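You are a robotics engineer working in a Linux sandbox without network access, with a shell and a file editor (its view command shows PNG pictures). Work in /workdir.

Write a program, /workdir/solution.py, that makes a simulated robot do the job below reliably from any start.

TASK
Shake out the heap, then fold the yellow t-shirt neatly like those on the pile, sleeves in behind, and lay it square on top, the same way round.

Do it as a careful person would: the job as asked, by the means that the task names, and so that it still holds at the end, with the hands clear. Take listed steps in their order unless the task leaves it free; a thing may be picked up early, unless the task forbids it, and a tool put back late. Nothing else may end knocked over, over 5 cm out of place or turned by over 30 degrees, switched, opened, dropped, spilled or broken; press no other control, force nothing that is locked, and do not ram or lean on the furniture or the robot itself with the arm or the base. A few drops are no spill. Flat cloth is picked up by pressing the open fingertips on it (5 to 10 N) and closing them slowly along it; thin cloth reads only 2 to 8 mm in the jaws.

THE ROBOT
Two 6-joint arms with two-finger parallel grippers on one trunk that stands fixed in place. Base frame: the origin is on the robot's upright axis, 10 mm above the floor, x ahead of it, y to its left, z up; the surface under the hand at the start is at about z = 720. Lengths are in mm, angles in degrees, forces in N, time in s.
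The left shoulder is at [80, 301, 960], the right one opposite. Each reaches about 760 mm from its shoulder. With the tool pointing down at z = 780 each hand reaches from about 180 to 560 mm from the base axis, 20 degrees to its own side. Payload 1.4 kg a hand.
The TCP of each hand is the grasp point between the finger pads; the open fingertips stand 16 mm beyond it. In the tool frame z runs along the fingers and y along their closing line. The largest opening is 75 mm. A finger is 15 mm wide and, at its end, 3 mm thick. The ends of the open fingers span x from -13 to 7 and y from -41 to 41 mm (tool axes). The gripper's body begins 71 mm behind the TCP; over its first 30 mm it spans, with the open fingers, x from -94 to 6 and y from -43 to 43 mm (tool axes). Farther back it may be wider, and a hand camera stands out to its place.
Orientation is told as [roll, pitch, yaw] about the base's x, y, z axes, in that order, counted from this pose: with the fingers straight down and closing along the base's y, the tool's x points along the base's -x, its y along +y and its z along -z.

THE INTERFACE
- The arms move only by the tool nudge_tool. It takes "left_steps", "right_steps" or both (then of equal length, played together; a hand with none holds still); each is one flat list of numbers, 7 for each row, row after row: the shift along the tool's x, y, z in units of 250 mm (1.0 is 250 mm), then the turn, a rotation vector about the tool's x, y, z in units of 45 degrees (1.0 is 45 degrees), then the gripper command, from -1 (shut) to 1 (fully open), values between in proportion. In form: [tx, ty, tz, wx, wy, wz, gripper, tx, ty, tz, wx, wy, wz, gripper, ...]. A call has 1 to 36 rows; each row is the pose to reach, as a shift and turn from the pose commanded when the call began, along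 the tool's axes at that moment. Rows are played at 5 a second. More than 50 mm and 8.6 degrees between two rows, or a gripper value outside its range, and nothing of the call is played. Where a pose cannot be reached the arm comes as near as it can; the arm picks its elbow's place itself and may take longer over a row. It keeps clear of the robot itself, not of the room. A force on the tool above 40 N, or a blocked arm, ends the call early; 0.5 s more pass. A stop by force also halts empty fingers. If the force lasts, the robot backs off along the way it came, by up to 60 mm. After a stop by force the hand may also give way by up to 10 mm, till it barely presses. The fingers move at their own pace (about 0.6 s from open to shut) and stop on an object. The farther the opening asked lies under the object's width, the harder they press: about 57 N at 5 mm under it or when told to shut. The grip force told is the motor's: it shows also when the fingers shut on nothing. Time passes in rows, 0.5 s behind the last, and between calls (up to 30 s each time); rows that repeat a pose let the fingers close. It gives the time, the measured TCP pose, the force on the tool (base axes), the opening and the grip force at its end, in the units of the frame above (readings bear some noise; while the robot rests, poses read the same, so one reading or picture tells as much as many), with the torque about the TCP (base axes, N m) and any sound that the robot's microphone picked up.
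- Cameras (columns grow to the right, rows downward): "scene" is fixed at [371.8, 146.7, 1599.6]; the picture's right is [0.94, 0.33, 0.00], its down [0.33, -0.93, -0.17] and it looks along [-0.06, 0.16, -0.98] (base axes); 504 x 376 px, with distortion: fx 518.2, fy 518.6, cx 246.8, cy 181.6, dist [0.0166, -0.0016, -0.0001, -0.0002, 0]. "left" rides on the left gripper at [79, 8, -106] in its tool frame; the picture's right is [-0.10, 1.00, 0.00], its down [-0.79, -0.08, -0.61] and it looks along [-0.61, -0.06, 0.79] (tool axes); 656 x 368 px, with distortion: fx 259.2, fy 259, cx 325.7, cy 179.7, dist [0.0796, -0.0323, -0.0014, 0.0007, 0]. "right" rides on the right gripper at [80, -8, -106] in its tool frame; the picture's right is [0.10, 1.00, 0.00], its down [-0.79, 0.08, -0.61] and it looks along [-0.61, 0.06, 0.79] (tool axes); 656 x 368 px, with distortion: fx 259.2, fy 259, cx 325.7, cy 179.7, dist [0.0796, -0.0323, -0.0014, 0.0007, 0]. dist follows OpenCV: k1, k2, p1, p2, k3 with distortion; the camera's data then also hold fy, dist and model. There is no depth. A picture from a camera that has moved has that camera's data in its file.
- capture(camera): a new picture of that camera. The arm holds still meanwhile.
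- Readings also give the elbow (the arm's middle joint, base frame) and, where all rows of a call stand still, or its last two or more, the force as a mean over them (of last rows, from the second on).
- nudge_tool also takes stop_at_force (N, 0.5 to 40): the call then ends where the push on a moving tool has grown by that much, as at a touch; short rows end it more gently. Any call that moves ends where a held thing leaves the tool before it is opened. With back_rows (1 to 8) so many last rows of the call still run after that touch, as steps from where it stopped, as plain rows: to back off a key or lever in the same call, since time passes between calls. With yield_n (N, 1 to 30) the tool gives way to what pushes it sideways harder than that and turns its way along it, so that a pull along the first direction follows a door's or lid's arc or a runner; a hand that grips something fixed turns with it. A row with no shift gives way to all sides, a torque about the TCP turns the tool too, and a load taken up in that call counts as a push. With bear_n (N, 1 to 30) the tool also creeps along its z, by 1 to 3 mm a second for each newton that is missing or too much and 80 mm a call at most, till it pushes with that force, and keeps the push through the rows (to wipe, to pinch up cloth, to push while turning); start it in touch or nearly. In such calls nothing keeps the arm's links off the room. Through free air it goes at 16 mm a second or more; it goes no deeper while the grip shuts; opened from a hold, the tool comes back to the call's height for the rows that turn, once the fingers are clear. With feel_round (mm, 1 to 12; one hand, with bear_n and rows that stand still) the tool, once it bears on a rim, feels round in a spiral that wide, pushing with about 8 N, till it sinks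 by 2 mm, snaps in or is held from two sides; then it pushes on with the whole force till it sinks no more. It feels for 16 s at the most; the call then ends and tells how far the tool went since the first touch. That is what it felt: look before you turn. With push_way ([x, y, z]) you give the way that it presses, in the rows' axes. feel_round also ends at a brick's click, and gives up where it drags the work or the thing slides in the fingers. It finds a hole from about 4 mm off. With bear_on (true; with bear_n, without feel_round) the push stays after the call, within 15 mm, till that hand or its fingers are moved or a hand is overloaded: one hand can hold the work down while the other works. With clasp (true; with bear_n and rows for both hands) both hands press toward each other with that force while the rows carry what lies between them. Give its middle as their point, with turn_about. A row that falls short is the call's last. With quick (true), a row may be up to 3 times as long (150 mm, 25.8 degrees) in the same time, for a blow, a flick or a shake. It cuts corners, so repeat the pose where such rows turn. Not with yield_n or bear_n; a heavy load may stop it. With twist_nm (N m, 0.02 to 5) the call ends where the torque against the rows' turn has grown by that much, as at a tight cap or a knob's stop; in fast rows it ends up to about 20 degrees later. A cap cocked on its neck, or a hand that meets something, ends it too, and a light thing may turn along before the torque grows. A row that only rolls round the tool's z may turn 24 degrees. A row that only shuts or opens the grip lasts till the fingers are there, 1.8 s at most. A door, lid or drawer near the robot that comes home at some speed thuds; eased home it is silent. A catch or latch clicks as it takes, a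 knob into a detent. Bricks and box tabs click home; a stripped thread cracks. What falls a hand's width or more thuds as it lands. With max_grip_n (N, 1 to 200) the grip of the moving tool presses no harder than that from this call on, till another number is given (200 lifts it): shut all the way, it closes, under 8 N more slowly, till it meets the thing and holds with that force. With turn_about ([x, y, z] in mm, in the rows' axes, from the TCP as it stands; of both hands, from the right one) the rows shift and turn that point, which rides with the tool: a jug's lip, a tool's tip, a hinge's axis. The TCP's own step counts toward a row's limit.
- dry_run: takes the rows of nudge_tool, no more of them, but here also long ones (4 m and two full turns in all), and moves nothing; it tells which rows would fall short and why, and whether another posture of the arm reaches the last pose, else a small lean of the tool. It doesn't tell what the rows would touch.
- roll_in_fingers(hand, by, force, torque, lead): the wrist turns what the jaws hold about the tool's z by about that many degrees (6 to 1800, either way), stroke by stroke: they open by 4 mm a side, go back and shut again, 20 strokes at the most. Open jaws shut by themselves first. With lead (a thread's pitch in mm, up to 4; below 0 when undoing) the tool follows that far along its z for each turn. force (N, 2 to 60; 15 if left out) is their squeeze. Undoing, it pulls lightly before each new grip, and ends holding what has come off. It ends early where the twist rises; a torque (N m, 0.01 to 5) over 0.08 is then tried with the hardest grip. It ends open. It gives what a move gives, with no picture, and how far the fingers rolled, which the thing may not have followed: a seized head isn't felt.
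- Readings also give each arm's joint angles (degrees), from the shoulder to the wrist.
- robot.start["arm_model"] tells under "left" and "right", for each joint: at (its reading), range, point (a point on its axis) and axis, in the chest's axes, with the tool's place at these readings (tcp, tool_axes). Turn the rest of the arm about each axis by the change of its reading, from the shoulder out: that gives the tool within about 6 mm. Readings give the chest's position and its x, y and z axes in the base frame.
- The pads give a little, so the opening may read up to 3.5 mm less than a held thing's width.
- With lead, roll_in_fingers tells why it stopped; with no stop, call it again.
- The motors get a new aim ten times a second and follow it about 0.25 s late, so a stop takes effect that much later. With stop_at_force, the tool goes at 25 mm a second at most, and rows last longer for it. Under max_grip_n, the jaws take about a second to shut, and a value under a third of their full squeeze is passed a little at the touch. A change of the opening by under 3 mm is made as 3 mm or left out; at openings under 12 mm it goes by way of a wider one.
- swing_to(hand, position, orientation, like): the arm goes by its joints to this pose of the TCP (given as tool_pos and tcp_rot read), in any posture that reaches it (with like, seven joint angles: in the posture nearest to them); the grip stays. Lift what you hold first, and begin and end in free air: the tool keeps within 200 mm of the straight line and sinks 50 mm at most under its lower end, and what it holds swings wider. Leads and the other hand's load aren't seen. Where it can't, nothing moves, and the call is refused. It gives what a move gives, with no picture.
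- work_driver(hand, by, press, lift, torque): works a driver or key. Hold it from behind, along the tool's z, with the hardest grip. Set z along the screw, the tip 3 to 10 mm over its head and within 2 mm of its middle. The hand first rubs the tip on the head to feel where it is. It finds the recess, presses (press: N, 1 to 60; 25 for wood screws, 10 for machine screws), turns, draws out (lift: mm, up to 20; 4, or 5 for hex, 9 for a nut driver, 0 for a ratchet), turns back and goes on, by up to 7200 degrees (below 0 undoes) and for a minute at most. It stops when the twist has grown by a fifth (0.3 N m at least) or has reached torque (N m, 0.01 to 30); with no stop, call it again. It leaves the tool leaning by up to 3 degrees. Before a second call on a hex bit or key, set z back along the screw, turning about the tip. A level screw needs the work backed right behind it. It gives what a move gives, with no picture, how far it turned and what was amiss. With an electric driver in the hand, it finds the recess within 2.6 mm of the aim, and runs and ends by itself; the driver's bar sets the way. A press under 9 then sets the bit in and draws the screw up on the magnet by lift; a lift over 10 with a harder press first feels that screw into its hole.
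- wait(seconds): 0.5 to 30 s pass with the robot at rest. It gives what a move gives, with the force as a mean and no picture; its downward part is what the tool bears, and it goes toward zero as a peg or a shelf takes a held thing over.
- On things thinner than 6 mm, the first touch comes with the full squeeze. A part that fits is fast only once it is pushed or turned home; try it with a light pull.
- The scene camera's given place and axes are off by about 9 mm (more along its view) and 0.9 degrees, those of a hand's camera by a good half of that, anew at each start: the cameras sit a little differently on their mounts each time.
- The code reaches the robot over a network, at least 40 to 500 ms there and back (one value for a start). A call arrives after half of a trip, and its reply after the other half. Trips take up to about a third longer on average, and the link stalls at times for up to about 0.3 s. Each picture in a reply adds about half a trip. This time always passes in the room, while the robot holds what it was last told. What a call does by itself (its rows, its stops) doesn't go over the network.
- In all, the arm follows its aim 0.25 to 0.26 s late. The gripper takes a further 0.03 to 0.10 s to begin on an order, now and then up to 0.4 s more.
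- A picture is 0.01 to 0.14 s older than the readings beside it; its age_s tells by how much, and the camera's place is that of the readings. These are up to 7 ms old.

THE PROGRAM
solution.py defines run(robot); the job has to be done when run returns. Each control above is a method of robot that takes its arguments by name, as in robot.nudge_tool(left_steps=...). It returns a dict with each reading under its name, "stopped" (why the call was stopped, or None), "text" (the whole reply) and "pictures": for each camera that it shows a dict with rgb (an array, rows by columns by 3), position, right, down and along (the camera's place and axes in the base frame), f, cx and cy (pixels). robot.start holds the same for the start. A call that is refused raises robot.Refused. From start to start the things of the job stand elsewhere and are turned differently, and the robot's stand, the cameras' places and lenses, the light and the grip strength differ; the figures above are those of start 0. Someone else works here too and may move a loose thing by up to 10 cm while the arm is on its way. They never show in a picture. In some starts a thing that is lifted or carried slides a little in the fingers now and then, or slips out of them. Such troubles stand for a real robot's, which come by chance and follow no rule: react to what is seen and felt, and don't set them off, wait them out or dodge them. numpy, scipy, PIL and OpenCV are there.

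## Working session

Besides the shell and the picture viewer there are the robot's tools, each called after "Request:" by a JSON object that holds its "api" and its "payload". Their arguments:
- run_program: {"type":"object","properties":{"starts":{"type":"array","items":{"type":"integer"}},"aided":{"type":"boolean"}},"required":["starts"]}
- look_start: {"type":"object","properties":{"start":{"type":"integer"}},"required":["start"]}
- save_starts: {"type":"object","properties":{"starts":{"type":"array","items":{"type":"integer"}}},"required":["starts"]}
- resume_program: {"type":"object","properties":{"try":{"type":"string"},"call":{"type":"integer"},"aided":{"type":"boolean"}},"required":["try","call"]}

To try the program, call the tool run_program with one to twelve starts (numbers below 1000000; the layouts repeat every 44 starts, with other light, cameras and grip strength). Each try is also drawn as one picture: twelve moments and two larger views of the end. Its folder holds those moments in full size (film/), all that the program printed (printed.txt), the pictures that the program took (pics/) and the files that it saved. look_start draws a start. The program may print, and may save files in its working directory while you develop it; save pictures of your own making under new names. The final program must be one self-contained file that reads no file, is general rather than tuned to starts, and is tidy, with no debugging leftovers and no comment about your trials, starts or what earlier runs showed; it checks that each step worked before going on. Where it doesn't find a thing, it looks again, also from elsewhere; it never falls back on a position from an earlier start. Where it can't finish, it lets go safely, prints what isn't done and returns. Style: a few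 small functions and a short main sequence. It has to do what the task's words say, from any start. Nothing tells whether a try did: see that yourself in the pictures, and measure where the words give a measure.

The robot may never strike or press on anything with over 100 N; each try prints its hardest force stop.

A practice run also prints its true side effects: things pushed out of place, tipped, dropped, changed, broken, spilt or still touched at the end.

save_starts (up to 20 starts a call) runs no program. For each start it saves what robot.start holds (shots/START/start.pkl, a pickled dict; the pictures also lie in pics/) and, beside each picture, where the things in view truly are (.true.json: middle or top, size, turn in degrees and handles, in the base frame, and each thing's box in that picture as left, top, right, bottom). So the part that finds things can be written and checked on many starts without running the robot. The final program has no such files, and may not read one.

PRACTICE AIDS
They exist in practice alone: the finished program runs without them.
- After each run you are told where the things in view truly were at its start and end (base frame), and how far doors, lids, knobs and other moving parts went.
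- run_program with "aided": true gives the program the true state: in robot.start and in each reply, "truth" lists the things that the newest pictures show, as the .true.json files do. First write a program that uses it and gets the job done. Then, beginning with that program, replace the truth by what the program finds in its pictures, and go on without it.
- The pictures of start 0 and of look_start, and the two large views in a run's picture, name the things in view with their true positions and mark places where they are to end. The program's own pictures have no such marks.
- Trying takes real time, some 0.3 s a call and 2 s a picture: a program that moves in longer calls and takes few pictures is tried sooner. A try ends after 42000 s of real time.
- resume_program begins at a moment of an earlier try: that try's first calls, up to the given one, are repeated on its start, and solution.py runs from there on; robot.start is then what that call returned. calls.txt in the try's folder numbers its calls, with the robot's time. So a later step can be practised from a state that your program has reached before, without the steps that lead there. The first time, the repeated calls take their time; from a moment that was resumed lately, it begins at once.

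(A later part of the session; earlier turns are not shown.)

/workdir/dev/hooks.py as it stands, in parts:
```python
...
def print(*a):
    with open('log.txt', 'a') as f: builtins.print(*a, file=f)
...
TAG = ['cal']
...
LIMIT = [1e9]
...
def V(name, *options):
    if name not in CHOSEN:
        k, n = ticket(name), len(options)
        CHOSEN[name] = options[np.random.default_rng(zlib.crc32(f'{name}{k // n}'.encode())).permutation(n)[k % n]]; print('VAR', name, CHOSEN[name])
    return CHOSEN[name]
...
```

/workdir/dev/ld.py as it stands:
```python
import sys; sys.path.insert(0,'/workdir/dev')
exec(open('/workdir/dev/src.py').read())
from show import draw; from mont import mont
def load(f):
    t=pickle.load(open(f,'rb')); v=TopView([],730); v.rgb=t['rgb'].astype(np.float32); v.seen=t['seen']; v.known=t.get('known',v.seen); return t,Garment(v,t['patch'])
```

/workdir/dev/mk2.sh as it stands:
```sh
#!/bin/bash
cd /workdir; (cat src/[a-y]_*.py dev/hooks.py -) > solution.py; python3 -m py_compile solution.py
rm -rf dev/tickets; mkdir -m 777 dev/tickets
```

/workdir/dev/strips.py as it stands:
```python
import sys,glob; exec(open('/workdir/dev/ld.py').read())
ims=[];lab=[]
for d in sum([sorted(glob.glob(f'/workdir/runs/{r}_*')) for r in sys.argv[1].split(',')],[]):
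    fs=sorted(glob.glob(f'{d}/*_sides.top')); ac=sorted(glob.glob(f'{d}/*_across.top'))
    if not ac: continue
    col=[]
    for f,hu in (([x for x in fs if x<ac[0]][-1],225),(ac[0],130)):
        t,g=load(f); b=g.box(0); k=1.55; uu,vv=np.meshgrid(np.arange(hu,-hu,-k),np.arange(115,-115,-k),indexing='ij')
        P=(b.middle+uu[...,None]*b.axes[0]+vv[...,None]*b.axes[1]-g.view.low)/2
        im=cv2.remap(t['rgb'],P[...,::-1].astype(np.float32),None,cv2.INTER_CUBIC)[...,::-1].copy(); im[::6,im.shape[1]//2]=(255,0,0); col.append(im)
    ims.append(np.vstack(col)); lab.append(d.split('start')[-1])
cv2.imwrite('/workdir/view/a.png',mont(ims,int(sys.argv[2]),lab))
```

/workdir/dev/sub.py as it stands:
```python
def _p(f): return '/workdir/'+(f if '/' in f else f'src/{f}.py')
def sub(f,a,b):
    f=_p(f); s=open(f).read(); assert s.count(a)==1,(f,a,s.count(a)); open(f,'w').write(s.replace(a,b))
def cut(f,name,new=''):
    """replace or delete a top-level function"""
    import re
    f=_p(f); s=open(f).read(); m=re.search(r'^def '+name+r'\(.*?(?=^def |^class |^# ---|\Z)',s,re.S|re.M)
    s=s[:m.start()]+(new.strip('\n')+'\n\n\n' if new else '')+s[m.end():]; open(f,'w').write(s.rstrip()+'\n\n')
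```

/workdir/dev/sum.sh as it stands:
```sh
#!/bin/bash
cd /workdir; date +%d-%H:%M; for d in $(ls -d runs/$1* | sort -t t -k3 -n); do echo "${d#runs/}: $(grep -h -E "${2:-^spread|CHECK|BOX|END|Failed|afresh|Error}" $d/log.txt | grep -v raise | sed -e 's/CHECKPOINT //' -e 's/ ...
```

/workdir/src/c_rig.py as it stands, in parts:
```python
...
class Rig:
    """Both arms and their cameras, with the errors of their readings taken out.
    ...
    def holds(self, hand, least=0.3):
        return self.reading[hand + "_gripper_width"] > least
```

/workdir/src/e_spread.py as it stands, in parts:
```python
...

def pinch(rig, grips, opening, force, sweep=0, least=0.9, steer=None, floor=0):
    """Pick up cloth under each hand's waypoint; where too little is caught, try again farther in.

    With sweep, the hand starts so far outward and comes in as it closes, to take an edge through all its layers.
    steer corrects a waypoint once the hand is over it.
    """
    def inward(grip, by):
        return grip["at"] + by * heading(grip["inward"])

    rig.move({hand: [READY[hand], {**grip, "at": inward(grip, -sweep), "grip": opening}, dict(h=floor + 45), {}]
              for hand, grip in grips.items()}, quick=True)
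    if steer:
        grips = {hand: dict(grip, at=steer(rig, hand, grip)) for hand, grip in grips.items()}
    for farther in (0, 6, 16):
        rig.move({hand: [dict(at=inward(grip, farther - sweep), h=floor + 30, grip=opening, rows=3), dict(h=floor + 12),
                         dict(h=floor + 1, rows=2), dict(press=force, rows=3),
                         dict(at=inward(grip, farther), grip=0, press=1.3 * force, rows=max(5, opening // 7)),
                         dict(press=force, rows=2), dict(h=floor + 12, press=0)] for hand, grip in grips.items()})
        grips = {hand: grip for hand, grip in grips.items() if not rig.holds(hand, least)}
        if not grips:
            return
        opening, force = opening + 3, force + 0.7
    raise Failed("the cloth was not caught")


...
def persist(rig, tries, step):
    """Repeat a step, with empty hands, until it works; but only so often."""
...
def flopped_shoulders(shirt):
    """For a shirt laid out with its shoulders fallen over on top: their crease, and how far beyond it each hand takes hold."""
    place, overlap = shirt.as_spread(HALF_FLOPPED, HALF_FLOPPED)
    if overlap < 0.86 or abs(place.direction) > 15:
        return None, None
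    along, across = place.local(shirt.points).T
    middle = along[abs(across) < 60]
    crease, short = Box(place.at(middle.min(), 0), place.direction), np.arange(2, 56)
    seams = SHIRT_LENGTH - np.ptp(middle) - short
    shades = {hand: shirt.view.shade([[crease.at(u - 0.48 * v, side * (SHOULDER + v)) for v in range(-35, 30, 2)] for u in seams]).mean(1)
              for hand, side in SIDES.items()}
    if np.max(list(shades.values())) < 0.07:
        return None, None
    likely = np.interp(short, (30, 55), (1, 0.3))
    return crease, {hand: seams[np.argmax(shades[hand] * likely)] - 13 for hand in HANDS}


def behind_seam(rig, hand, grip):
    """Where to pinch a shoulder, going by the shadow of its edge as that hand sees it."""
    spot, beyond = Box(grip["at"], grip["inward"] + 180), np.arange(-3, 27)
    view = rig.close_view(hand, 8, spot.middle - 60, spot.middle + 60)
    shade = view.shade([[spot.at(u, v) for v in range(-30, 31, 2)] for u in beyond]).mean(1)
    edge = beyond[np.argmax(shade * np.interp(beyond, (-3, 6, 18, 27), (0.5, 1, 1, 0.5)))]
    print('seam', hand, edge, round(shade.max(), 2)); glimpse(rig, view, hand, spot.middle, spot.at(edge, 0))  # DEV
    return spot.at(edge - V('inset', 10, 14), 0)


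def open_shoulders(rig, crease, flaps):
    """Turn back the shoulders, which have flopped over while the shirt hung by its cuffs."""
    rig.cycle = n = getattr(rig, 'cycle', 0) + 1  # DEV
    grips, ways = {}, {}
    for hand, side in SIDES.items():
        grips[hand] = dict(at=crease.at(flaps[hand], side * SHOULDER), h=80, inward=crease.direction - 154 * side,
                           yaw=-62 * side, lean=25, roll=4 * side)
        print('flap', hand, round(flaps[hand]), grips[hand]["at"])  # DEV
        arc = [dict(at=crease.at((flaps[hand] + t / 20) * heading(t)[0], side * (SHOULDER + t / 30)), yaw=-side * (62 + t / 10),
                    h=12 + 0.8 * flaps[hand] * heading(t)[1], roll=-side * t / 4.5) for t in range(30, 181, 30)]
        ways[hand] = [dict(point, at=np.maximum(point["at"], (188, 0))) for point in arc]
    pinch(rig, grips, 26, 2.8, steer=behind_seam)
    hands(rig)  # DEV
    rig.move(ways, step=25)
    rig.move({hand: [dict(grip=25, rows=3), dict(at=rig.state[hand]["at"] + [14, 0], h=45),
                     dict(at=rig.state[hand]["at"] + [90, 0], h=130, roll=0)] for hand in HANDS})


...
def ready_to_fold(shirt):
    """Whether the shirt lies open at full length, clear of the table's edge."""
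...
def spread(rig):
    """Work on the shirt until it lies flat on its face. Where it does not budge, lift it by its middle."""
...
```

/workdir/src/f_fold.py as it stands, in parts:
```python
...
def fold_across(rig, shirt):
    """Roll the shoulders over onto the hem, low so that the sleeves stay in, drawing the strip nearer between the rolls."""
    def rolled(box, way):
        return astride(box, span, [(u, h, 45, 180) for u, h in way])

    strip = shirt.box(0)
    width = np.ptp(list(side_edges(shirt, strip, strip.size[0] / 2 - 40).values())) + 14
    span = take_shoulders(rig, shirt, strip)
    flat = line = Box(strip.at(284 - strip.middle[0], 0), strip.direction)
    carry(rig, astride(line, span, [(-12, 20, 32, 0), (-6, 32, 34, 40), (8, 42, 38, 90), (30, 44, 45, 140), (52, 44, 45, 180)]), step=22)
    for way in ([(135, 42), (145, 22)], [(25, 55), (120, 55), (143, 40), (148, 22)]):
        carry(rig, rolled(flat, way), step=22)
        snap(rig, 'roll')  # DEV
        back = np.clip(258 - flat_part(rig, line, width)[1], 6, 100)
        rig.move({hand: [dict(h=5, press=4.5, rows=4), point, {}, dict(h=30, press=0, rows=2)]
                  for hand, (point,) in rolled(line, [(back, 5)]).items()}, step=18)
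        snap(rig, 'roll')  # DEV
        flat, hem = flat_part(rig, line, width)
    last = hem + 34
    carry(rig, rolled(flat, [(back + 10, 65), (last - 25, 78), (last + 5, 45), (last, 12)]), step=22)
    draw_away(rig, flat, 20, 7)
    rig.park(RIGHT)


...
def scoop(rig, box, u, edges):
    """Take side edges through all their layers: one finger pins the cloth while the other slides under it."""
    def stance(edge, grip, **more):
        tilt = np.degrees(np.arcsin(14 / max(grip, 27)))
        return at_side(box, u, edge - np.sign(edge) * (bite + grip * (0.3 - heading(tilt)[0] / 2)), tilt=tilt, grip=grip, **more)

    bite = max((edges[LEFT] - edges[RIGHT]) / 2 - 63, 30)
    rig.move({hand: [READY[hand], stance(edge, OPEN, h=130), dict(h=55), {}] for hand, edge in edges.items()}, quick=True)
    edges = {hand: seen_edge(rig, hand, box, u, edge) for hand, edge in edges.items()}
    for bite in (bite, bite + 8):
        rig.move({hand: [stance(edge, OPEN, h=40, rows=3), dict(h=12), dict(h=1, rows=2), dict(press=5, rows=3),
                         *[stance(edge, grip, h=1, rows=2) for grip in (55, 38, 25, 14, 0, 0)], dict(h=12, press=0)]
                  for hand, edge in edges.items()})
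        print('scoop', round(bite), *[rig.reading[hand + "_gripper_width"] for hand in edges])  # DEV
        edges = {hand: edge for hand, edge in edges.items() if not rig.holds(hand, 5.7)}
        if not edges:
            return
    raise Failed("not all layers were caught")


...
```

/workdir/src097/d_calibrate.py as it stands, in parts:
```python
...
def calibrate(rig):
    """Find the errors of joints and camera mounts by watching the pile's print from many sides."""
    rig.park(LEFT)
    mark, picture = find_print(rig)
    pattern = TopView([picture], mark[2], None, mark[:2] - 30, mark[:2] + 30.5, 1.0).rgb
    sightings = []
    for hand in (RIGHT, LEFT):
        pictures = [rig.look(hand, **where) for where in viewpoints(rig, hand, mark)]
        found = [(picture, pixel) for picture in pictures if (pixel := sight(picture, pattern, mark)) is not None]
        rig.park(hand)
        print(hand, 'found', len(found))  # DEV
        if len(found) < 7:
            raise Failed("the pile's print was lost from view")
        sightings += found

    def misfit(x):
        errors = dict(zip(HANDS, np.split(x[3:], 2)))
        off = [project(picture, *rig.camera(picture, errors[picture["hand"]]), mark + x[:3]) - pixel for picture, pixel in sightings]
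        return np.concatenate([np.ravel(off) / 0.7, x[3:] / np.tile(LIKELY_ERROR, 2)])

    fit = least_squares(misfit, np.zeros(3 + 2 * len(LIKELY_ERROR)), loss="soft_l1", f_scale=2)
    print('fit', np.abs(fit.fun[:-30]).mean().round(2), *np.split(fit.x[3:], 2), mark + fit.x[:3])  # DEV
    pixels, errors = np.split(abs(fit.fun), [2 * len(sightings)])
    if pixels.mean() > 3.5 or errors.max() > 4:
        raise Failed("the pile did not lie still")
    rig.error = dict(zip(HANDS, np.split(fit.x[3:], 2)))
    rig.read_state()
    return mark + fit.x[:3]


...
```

View /workdir/view/a.png

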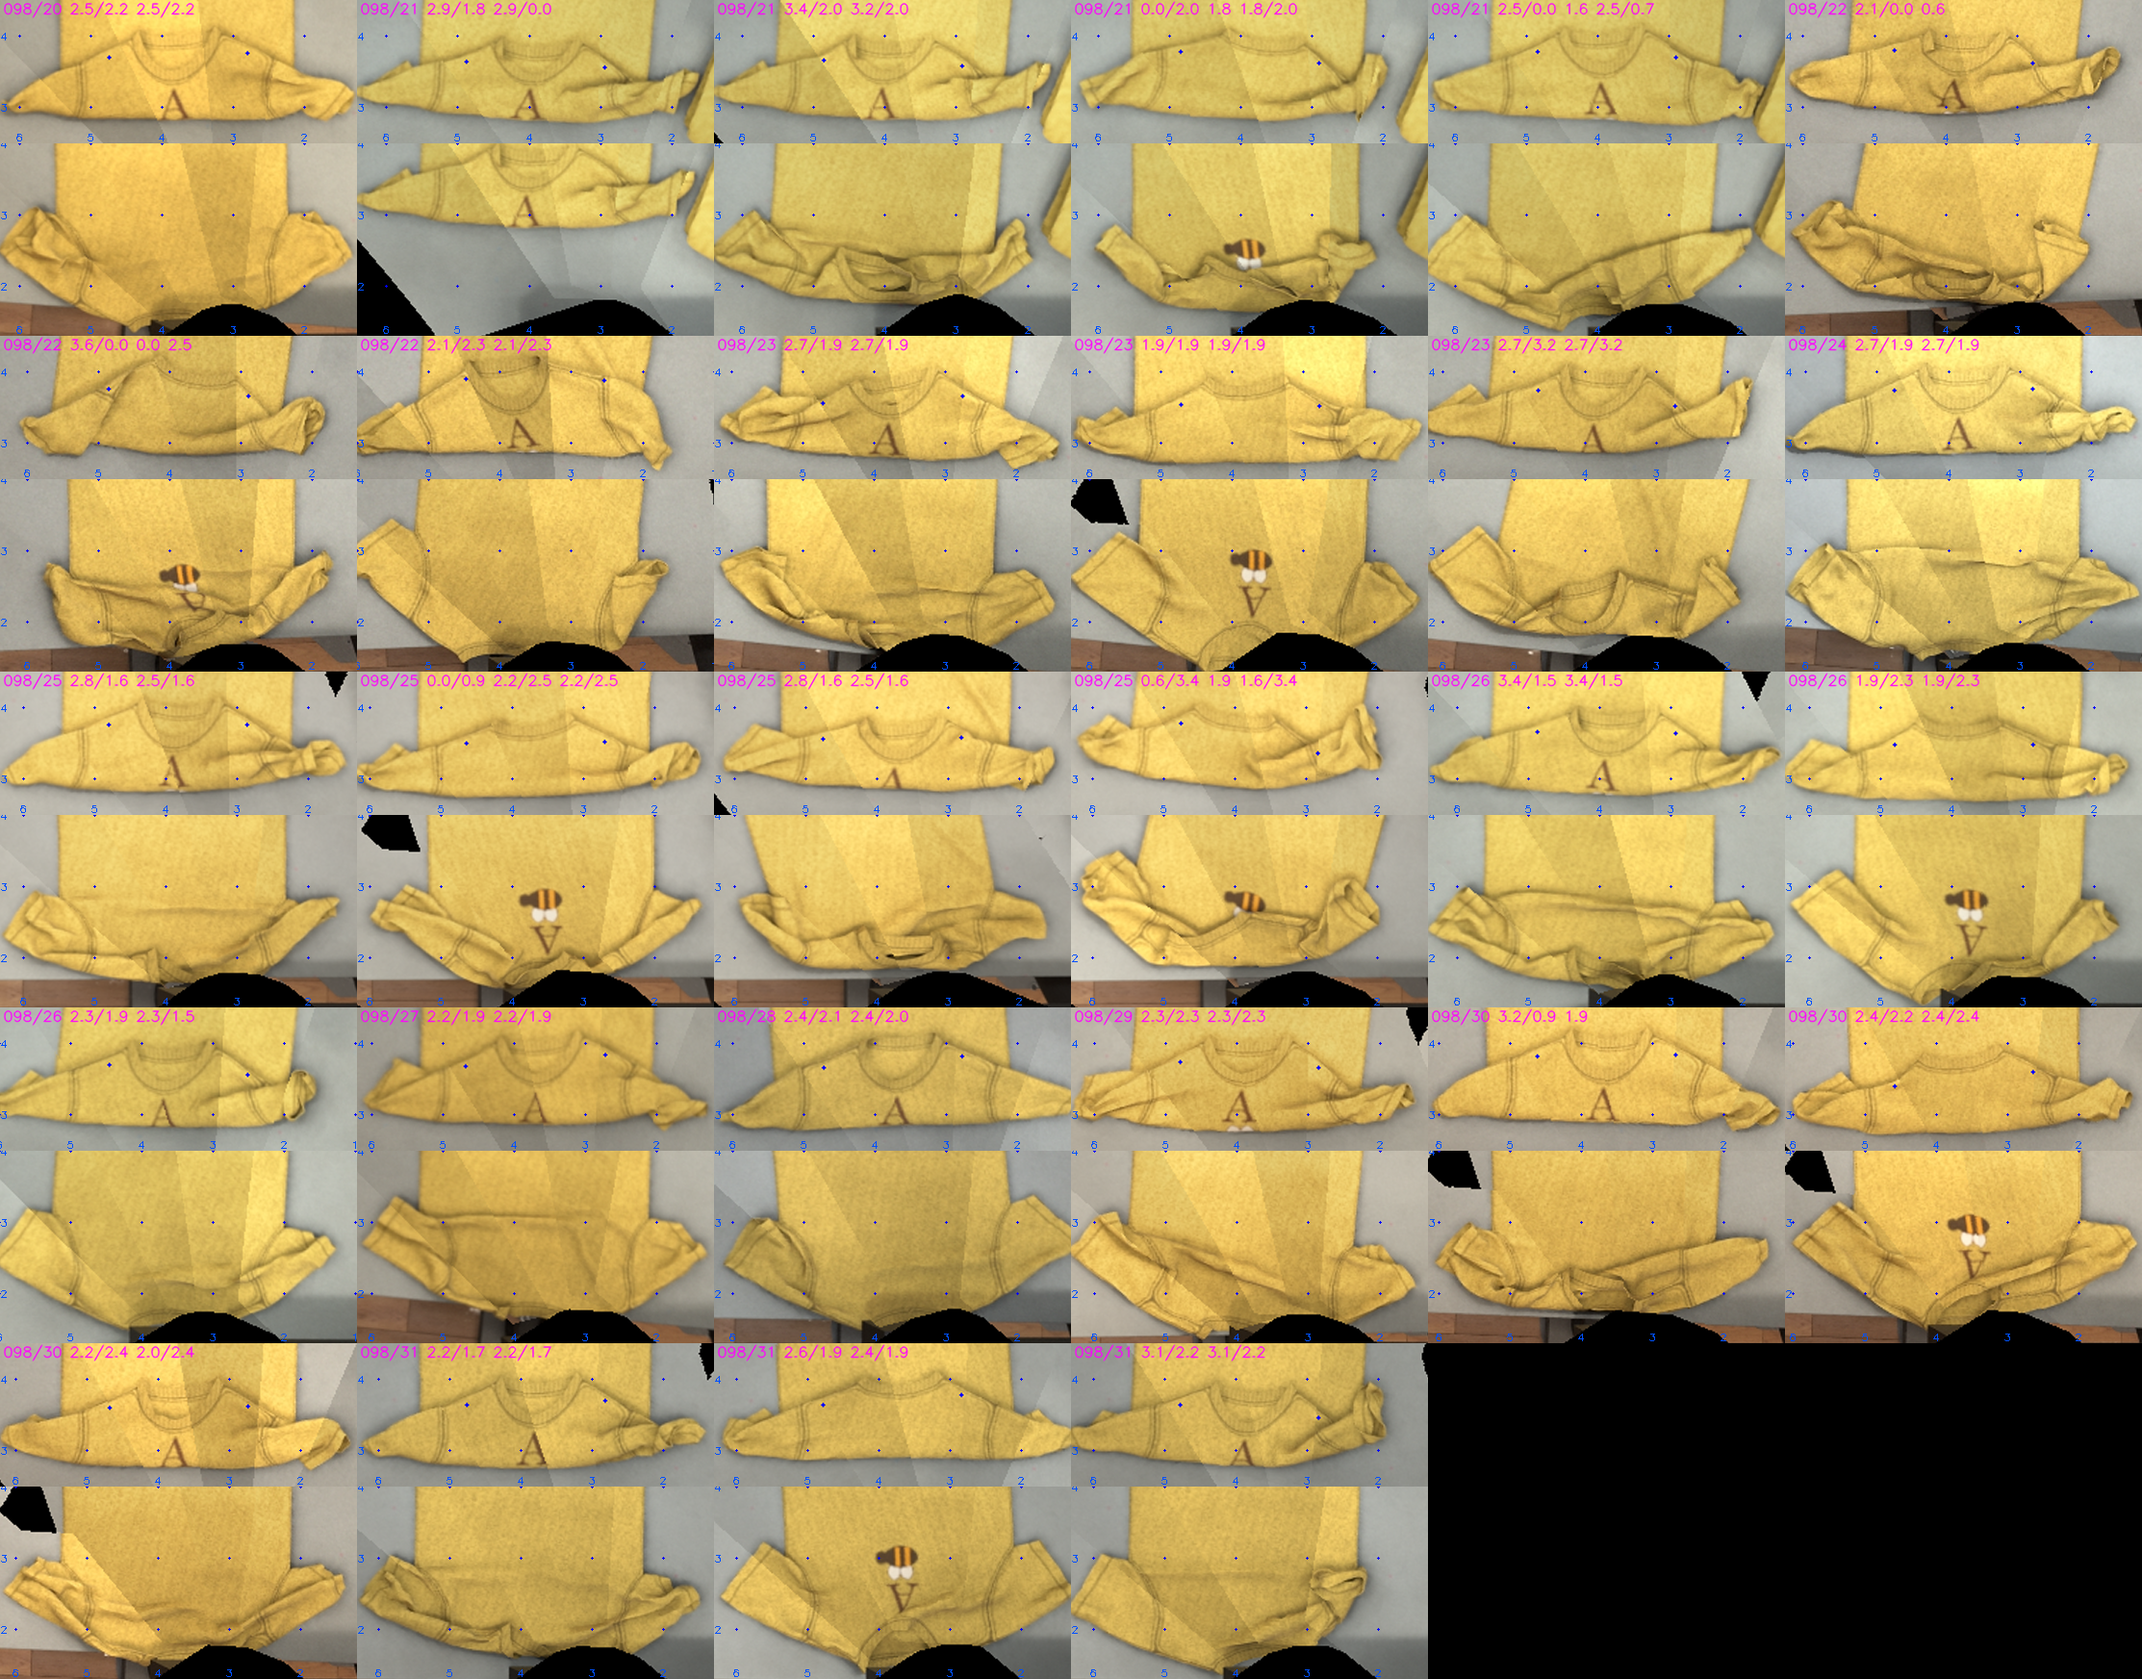

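```bash
cd /workdir; python3 dev/neat.py 098 end 8; cp view/a.png view/b.png; python3 dev/strips.py 098 10; cat > dev/cat.py <<'E'
import cv2,numpy as np
I=[cv2.imread(f'/workdir/view/{n}.png') for n in 'ab']; W=max(i.shape[1] for i in I)
cv2.imwrite('/workdir/view/a.png',np.vstack([cv2.copyMakeBorder(i,0,0,0,W-i.shape[1],0) for i in I]))
E
python3 dev/cat.py; grep -E '^edge|^scoop' runs/098_*/log.txt | sed 's/runs.098_start//; s/.log.txt//' | cut -c1-19 | tr '\n' ';'; grep -E '^fit' runs/098_start31/log.txt | cut -c1-250
```

```text
20:edge left 2.3428;20:edge right -5.44;20:scoop 33 6.5 6.8;22:edge left 1.1701;22:edge right 0.085;22:scoop 30 4.6 6.9;22:scoop 38 7.8;24:edge left 4.9453;24:edge right -2.07;24:scoop 31 7.6 6.8;26:edge left -0.868;26:edge right -2.17;26:scoop 36 8.4 7.6;27:edge left 2.8846;27:edge right 1.885;27:scoop 31 6.2 6.2;28:edge left 3.1973;28:edge right -2.76;28:scoop 33 4.6 7.0;28:scoop 41 6.5;29:edge left 4.5026;29:edge right -1.57;29:scoop 40 4.2 8.4;29:scoop 48 5.7;29:edge left 0.5757;29:edge right -3.31;29:scoop 30 4.2 8.0;29:scoop 38 4.6;30:edge left 2.2553;30:edge right -3.82;30:scoop 35 7.3 5.3;30:scoop 43 6.3;31:edge left 2.0329;31:edge right -4.06;31:scoop 40 7.4 8.6;fit 1.27 [-0.   0.3  0.1 -0.6  0.8 -1.9 -4.   4.   1.6 -0.1 -0.2  0.1  4.  -1.3  0.6] [-0.  -0.2 -2.1  4.8 -0.1  3.6  4.  -4.  -1.6  0.4 -0.2 -0.1 -1.2  0.8  0.8] [317.2  -6.2 777.3]
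fit 1.49 [-0.   0.5  0.2 -1.   0.7 -1.8 -5.6  3.9  1.5 -0.3 -0.2  0.1  4.9 -2.   0.4] [-0.  -0.1 -1.5  4.6 -0.   3.7  5.6 -3.9 -1.5  0.5 -0.3 -0.1 -1.5  1.6  0.8] [316.6  -7.8 775.1]
```

View /workdir/view/a.png

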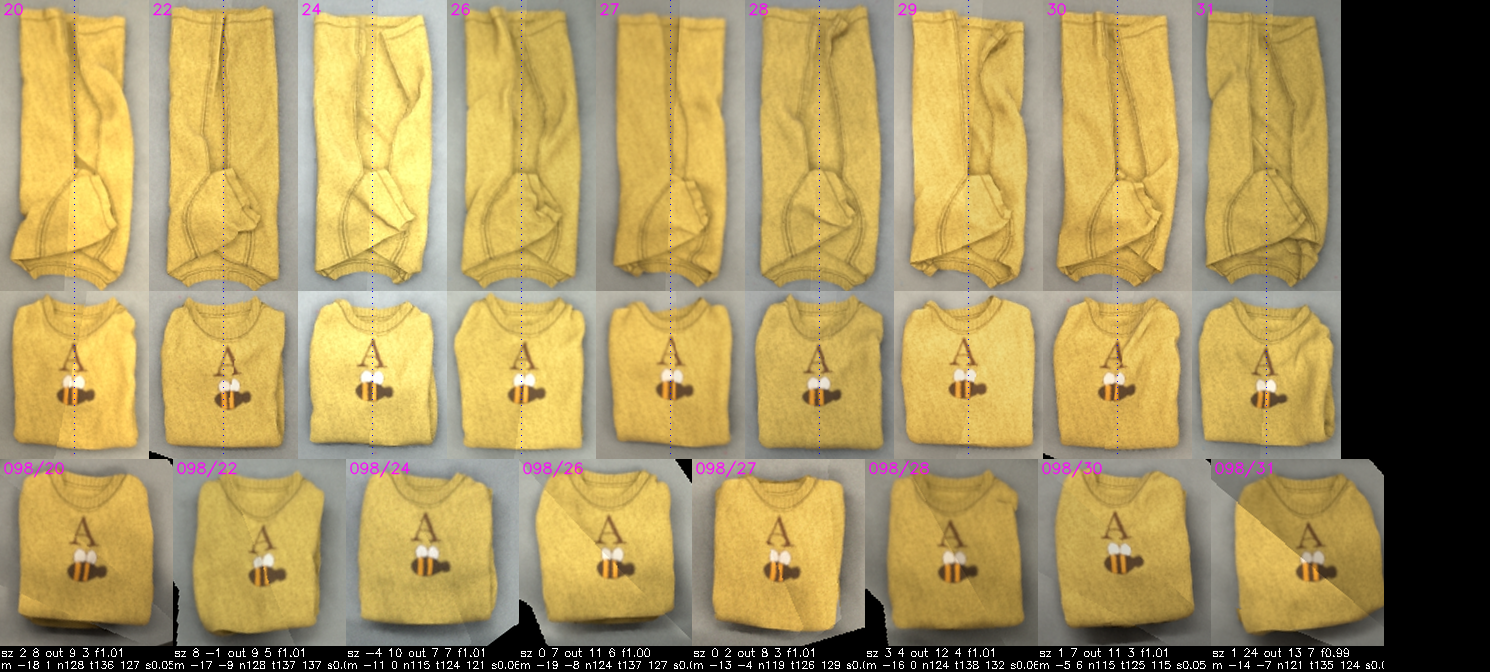

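```bash
cd /workdir && python3 - <<'E'
exec(open('dev/sub.py').read())
import re
s=open('src/e_spread.py').read()
if 'def behind_seam' in s:
    a=s.index('def behind_seam'); b=s.index('def open_shoulders'); open('src/e_spread.py','w').write(s[:a]+s[b:])
    sub('e_spread',', steer=behind_seam','')
    sub('e_spread',' steer=None,','')
    sub('e_spread','    steer corrects a waypoint once the hand is over it.\n','')
    sub('e_spread','''    if steer:
        grips = {hand: dict(grip, at=steer(rig, hand, grip)) for hand, grip in grips.items()}
''','')
    sub('e_spread','likely)] - 13 for hand in HANDS}',"likely)] - inside for hand, inside in zip(HANDS, (V('inset', 9, 6), 12))}")
    sub('f_fold','.values())) + 14','.values())) + 22')
    sub('f_fold','for bite in (bite, bite + 8):','for bite, least in ((bite, 5.7), (bite + 8, 5.5), (bite + 15, 5.0)):')
    sub('f_fold','rig.holds(hand, 5.7)','rig.holds(hand, least)')
    sub('d_calibrate','errors.max() > 4','errors.max() > 5')
E
cat > dev/main_open.py <<'E'
def main(robot):
    global open_shoulders
    SEED[0] = str(robot.start['right_tool_pos']); LIMIT[0] = 1100; _o = open_shoulders
    def open_shoulders(*a): _o(*a); LIMIT[0] = 0
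    rig = Rig(robot); persist(rig, 3, prepare); TAG[0] = 'spread'
    try: spread(rig)
    except TimeUp: print('READY', ready_to_fold(LAST[0]))
LAST = [0]; _k = keep
def keep(rig, g): LAST[0] = g; return _k(rig, g)
E
grep -n "inset\|steer" src/*.py; dev/mk2.sh < dev/main_open.py
```

```text
src/e_spread.py:225:    return crease, {hand: seams[np.argmax(shades[hand] * likely)] - inside for hand, inside in zip(HANDS, (V('inset', 9, 6), 12))}
```

Request:
{"api": "run_program", "payload": {"starts": [21,22,23,25,26,29,30,31,99,56,24,27], "aided": true}}

```text
start 21: the program ran to its end; ended at 317 s after 202 calls; force stops 0; side effects: none; picture: runs/099_start21/film.png
truly, at the start (base frame, mm): yellow t-shirt middle [376.0, 370.0, 754.0], its own corners (two of the hem, then the upper outer ends) [[389.0, 292.0, 723.0], [372.0, 362.0, 723.0], [468.0, 430.0, 723.0], [306.0, 307.0, 723.0]], the middle of its top edge [388.0, 455.0, 727.0], 20% lying open; folded yellow t-shirt middle [332.0, 49.0, 753.0], turned -115.0 degrees; folded yellow t-shirt middle [341.0, 53.0, 732.0], turned -117.0 degrees
truly, at the end (base frame, mm): yellow t-shirt middle [344.0, 375.0, 726.0], its own corners (two of the hem, then the upper outer ends) [[564.0, 536.0, 726.0], [563.0, 216.0, 726.0], [307.0, 212.0, 750.0], [250.0, 604.0, 736.0]], the middle of its top edge [169.0, 364.0, 724.0], 90% lying open; folded yellow t-shirt middle [332.0, 49.0, 753.0], turned -115.0 degrees; folded yellow t-shirt middle [341.0, 53.0, 732.0], turned -117.0 degrees; laundry basket middle [703.0, 58.0, 764.0], turned -86.0 degrees

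start 22: the program ran to its end; ended at 212 s after 161 calls; force stops 0; side effects: none; picture: runs/099_start22/film.png
truly, at the start (base frame, mm): yellow t-shirt middle [445.0, 247.0, 765.0], its own corners (two of the hem, then the upper outer ends) [[453.0, 168.0, 735.0], [441.0, 239.0, 735.0], [541.0, 300.0, 734.0], [371.0, 189.0, 734.0]], the middle of its top edge [464.0, 331.0, 738.0], 20% lying open; folded yellow t-shirt middle [393.0, -97.0, 765.0], turned -76.0 degrees; folded yellow t-shirt middle [403.0, -84.0, 743.0], turned -79.0 degrees
truly, at the end (base frame, mm): yellow t-shirt middle [325.0, 371.0, 737.0], its own corners (two of the hem, then the upper outer ends) [[542.0, 537.0, 743.0], [550.0, 219.0, 738.0], [231.0, 128.0, 742.0], [241.0, 590.0, 736.0]], the middle of its top edge [150.0, 361.0, 715.0], 93% lying open; folded yellow t-shirt middle [393.0, -97.0, 765.0], turned -76.0 degrees; folded yellow t-shirt middle [403.0, -84.0, 743.0], turned -79.0 degrees

start 23: the program ran to its end; ended at 272 s after 187 calls; force stops 0; side effects: none; picture: runs/099_start23/film.png
truly, at the start (base frame, mm): yellow t-shirt middle [415.0, 232.0, 755.0], its own corners (two of the hem, then the upper outer ends) [[411.0, 153.0, 724.0], [410.0, 225.0, 724.0], [518.0, 270.0, 724.0], [333.0, 186.0, 724.0]], the middle of its top edge [447.0, 313.0, 728.0], 20% lying open; folded yellow t-shirt middle [316.0, -179.0, 754.0], turned -86.0 degrees; folded yellow t-shirt middle [329.0, -168.0, 733.0], turned -88.0 degrees
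truly, at the end (base frame, mm): yellow t-shirt middle [327.0, 391.0, 727.0], its own corners (two of the hem, then the upper outer ends) [[547.0, 552.0, 727.0], [546.0, 231.0, 727.0], [265.0, 187.0, 748.0], [256.0, 598.0, 726.0]], the middle of its top edge [182.0, 378.0, 742.0], 88% lying open; folded yellow t-shirt middle [316.0, -179.0, 754.0], turned -86.0 degrees; folded yellow t-shirt middle [329.0, -168.0, 733.0], turned -88.0 degrees

start 25: the program ran to its end; ended at 181 s after 150 calls; force stops 0; side effects: none; picture: runs/099_start25/film.png
truly, at the start (base frame, mm): yellow t-shirt middle [453.0, 330.0, 767.0], its own corners (two of the hem, then the upper outer ends) [[448.0, 409.0, 737.0], [458.0, 337.0, 737.0], [356.0, 279.0, 736.0], [530.0, 385.0, 736.0]], the middle of its top edge [432.0, 246.0, 740.0], 20% lying open; folded yellow t-shirt middle [395.0, 1.0, 767.0], turned -70.0 degrees; folded yellow t-shirt middle [403.0, 11.0, 745.0], turned -73.0 degrees
truly, at the end (base frame, mm): yellow t-shirt middle [329.0, 370.0, 739.0], its own corners (two of the hem, then the upper outer ends) [[538.0, 544.0, 740.0], [556.0, 223.0, 738.0], [245.0, 131.0, 749.0], [229.0, 584.0, 743.0]], the middle of its top edge [147.0, 350.0, 726.0], 94% lying open; folded yellow t-shirt middle [395.0, 1.0, 767.0], turned -70.0 degrees; folded yellow t-shirt middle [403.0, 11.0, 745.0], turned -73.0 degrees

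start 26: the program ran to its end; ended at 256 s after 166 calls; force stops 0; side effects: none; picture: runs/099_start26/film.png
truly, at the start (base frame, mm): yellow t-shirt middle [379.0, 334.0, 766.0], its own corners (two of the hem, then the upper outer ends) [[389.0, 255.0, 736.0], [375.0, 326.0, 736.0], [473.0, 390.0, 736.0], [306.0, 273.0, 736.0]], the middle of its top edge [395.0, 419.0, 740.0], 20% lying open; folded yellow t-shirt middle [328.0, -59.0, 766.0], turned -90.0 degrees; folded yellow t-shirt middle [338.0, -59.0, 745.0], turned -92.0 degrees
truly, at the end (base frame, mm): yellow t-shirt middle [335.0, 373.0, 739.0], its own corners (two of the hem, then the upper outer ends) [[545.0, 539.0, 747.0], [556.0, 221.0, 739.0], [266.0, 141.0, 737.0], [250.0, 581.0, 738.0]], the middle of its top edge [155.0, 354.0, 736.0], 91% lying open; folded yellow t-shirt middle [328.0, -59.0, 766.0], turned -90.0 degrees; folded yellow t-shirt middle [338.0, -59.0, 745.0], turned -92.0 degrees; laundry basket middle [683.0, -7.0, 777.0], turned -82.0 degrees

start 29: the program ran to its end; ended at 197 s after 158 calls; force stops 0; side effects: none; picture: runs/099_start29/film.png
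truly, at the start (base frame, mm): yellow t-shirt middle [406.0, 302.0, 758.0], its own corners (two of the hem, then the upper outer ends) [[412.0, 223.0, 728.0], [402.0, 295.0, 728.0], [504.0, 353.0, 728.0], [330.0, 246.0, 728.0]], the middle of its top edge [427.0, 386.0, 731.0], 20% lying open; folded yellow t-shirt middle [342.0, -90.0, 758.0], turned -106.0 degrees; folded yellow t-shirt middle [352.0, -89.0, 736.0], turned -108.0 degrees
truly, at the end (base frame, mm): yellow t-shirt middle [349.0, 390.0, 731.0], its own corners (two of the hem, then the upper outer ends) [[563.0, 556.0, 728.0], [574.0, 240.0, 733.0], [259.0, 150.0, 730.0], [251.0, 609.0, 734.0]], the middle of its top edge [180.0, 378.0, 731.0], 93% lying open; folded yellow t-shirt middle [342.0, -90.0, 758.0], turned -106.0 degrees; folded yellow t-shirt middle [352.0, -89.0, 736.0], turned -108.0 degrees

start 30: the program ran to its end; ended at 222 s after 154 calls; force stops 0; side effects: none; picture: runs/099_start30/film.png
truly, at the start (base frame, mm): yellow t-shirt middle [441.0, 252.0, 762.0], its own corners (two of the hem, then the upper outer ends) [[439.0, 331.0, 731.0], [446.0, 259.0, 731.0], [341.0, 206.0, 731.0], [520.0, 304.0, 731.0]], the middle of its top edge [416.0, 169.0, 735.0], 20% lying open; folded yellow t-shirt middle [338.0, -32.0, 761.0], turned -95.0 degrees; folded yellow t-shirt middle [348.0, -31.0, 740.0], turned -97.0 degrees
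truly, at the end (base frame, mm): yellow t-shirt middle [342.0, 379.0, 734.0], its own corners (two of the hem, then the upper outer ends) [[557.0, 547.0, 736.0], [568.0, 228.0, 737.0], [250.0, 135.0, 742.0], [249.0, 595.0, 733.0]], the middle of its top edge [157.0, 368.0, 732.0], 95% lying open; folded yellow t-shirt middle [338.0, -32.0, 761.0], turned -95.0 degrees; folded yellow t-shirt middle [348.0, -31.0, 740.0], turned -97.0 degrees

start 31: the program ran to its end; ended at 162 s after 137 calls; force stops 0; side effects: none; picture: runs/099_start31/film.png
truly, at the start (base frame, mm): yellow t-shirt middle [417.0, 286.0, 769.0], its own corners (two of the hem, then the upper outer ends) [[413.0, 365.0, 739.0], [421.0, 293.0, 739.0], [317.0, 238.0, 738.0], [494.0, 339.0, 738.0]], the middle of its top edge [393.0, 203.0, 742.0], 20% lying open; folded yellow t-shirt middle [359.0, -18.0, 768.0], turned -95.0 degrees; folded yellow t-shirt middle [368.0, -18.0, 747.0], turned -97.0 degrees
truly, at the end (base frame, mm): yellow t-shirt middle [337.0, 368.0, 741.0], its own corners (two of the hem, then the upper outer ends) [[549.0, 538.0, 744.0], [563.0, 219.0, 740.0], [268.0, 140.0, 753.0], [236.0, 589.0, 751.0]], the middle of its top edge [152.0, 354.0, 739.0], 93% lying open; folded yellow t-shirt middle [359.0, -18.0, 768.0], turned -95.0 degrees; folded yellow t-shirt middle [368.0, -18.0, 747.0], turned -97.0 degrees

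start 99: the program ran to its end; ended at 180 s after 134 calls; force stops 0; side effects: none; picture: runs/099_start99/film.png
truly, at the start (base frame, mm): yellow t-shirt middle [403.0, 302.0, 769.0], its own corners (two of the hem, then the upper outer ends) [[399.0, 381.0, 739.0], [408.0, 309.0, 739.0], [305.0, 252.0, 739.0], [480.0, 357.0, 739.0]], the middle of its top edge [381.0, 218.0, 742.0], 20% lying open; folded yellow t-shirt middle [312.0, -91.0, 769.0], turned -94.0 degrees; folded yellow t-shirt middle [322.0, -92.0, 747.0], turned -97.0 degrees; laundry basket middle [651.0, 4.0, 780.0], turned -94.0 degrees
truly, at the end (base frame, mm): yellow t-shirt middle [336.0, 387.0, 742.0], its own corners (two of the hem, then the upper outer ends) [[554.0, 548.0, 747.0], [556.0, 231.0, 742.0], [252.0, 145.0, 741.0], [244.0, 607.0, 743.0]], the middle of its top edge [150.0, 375.0, 739.0], 94% lying open; folded yellow t-shirt middle [312.0, -91.0, 769.0], turned -94.0 degrees; laundry basket middle [651.0, 4.0, 780.0], turned -94.0 degrees; folded yellow t-shirt middle [322.0, -92.0, 747.0], turned -97.0 degrees

start 56: the program ran to its end; ended at 251 s after 181 calls; force stops 0; side effects: none; picture: runs/099_start56/film.png
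truly, at the start (base frame, mm): yellow t-shirt middle [444.0, 323.0, 760.0], its own corners (two of the hem, then the upper outer ends) [[447.0, 244.0, 729.0], [439.0, 316.0, 729.0], [542.0, 372.0, 729.0], [366.0, 270.0, 729.0]], the middle of its top edge [467.0, 407.0, 733.0], 20% lying open; folded yellow t-shirt middle [362.0, 49.0, 759.0], turned -116.0 degrees; folded yellow t-shirt middle [371.0, 53.0, 738.0], turned -119.0 degrees
truly, at the end (base frame, mm): yellow t-shirt middle [345.0, 374.0, 733.0], its own corners (two of the hem, then the upper outer ends) [[577.0, 513.0, 730.0], [547.0, 195.0, 732.0], [303.0, 207.0, 747.0], [276.0, 604.0, 746.0]], the middle of its top edge [167.0, 380.0, 729.0], 89% lying open; folded yellow t-shirt middle [362.0, 49.0, 759.0], turned -116.0 degrees; folded yellow t-shirt middle [371.0, 53.0, 738.0], turned -119.0 degrees

start 24: the program ran to its end; ended at 193 s after 141 calls; force stops 0; side effects: none; picture: runs/099_start24/film.png
truly, at the start (base frame, mm): yellow t-shirt middle [453.0, 240.0, 757.0], its own corners (two of the hem, then the upper outer ends) [[456.0, 319.0, 726.0], [458.0, 247.0, 726.0], [352.0, 199.0, 726.0], [535.0, 288.0, 726.0]], the middle of its top edge [424.0, 159.0, 730.0], 20% lying open; folded yellow t-shirt middle [333.0, -144.0, 756.0], turned -81.0 degrees; folded yellow t-shirt middle [344.0, -132.0, 735.0], turned -84.0 degrees
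truly, at the end (base frame, mm): yellow t-shirt middle [331.0, 379.0, 728.0], its own corners (two of the hem, then the upper outer ends) [[559.0, 511.0, 742.0], [536.0, 202.0, 726.0], [239.0, 176.0, 734.0], [261.0, 609.0, 736.0]], the middle of its top edge [154.0, 390.0, 708.0], 92% lying open; folded yellow t-shirt middle [333.0, -144.0, 756.0], turned -81.0 degrees; folded yellow t-shirt middle [344.0, -132.0, 735.0], turned -84.0 degrees

start 27: the program ran to its end; ended at 207 s after 160 calls; force stops 0; side effects: none; picture: runs/099_start27/film.png
truly, at the start (base frame, mm): yellow t-shirt middle [451.0, 153.0, 767.0], its own corners (two of the hem, then the upper outer ends) [[455.0, 232.0, 737.0], [456.0, 160.0, 737.0], [348.0, 115.0, 737.0], [533.0, 199.0, 737.0]], the middle of its top edge [420.0, 72.0, 741.0], 20% lying open; folded yellow t-shirt middle [337.0, -181.0, 767.0], turned -86.0 degrees; folded yellow t-shirt middle [349.0, -171.0, 746.0], turned -88.0 degrees
truly, at the end (base frame, mm): yellow t-shirt middle [369.0, 373.0, 740.0], its own corners (two of the hem, then the upper outer ends) [[588.0, 531.0, 740.0], [590.0, 213.0, 740.0], [284.0, 144.0, 744.0], [294.0, 586.0, 746.0]], the middle of its top edge [187.0, 368.0, 737.0], 93% lying open; folded yellow t-shirt middle [337.0, -181.0, 767.0], turned -86.0 degrees; folded yellow t-shirt middle [349.0, -171.0, 746.0], turned -88.0 degrees
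```

```bash
cd /workdir && W=60 dev/sum.sh 099 'VAR|READY|afresh|again:|Error|^spread|^laid' | cut -c1-400 | head -14; python3 dev/flaps.py 099 4
```

```text
05-05:08
099_start21: inset 6;laid off [ 13. -35.] 0 688.0;laid off [ 7. -20.] 0 677.0;laid off [ 4. -9.] -1 667.0;READY False;
099_start22: inset 9;laid off [15. 2.] 2 654.0;READY False;
099_start23: inset 9;laid off [ 7. -12.] 0 667.0;READY False;
099_start24: inset 6;laid off [17. 2.] -4 649.0;READY False;
099_start25: inset 9;laid off [-3. -2.] 1 666.0;laid off [-2. 12.] 1 654.0;READY False;
099_start26: inset 9;laid off [ -3. -16.] 0 681.0;laid off [-4. 6.] 0 660.0;READY False;
099_start27: inset 6;laid off [-20. -5.] 0 675.0;laid off [-9. -2.] 0 667.0;READY False;
099_start29: inset 6;laid off [ -4. -13.] 1 670.0;READY False;
099_start30: inset 6;laid off [-6. -9.] 0 671.0;laid off [-3. 8.] 0 655.0;READY False;
099_start31: inset 9;laid off [1. 2.] 1 665.0;READY False;
099_start56: inset 9;laid off [ 38. -30.] -5 668.0;laid off [ 8. -6.] -6 656.0;READY False;
099_start99: inset 6;laid off [ 1. -8.] 0 668.0;READY False;
```

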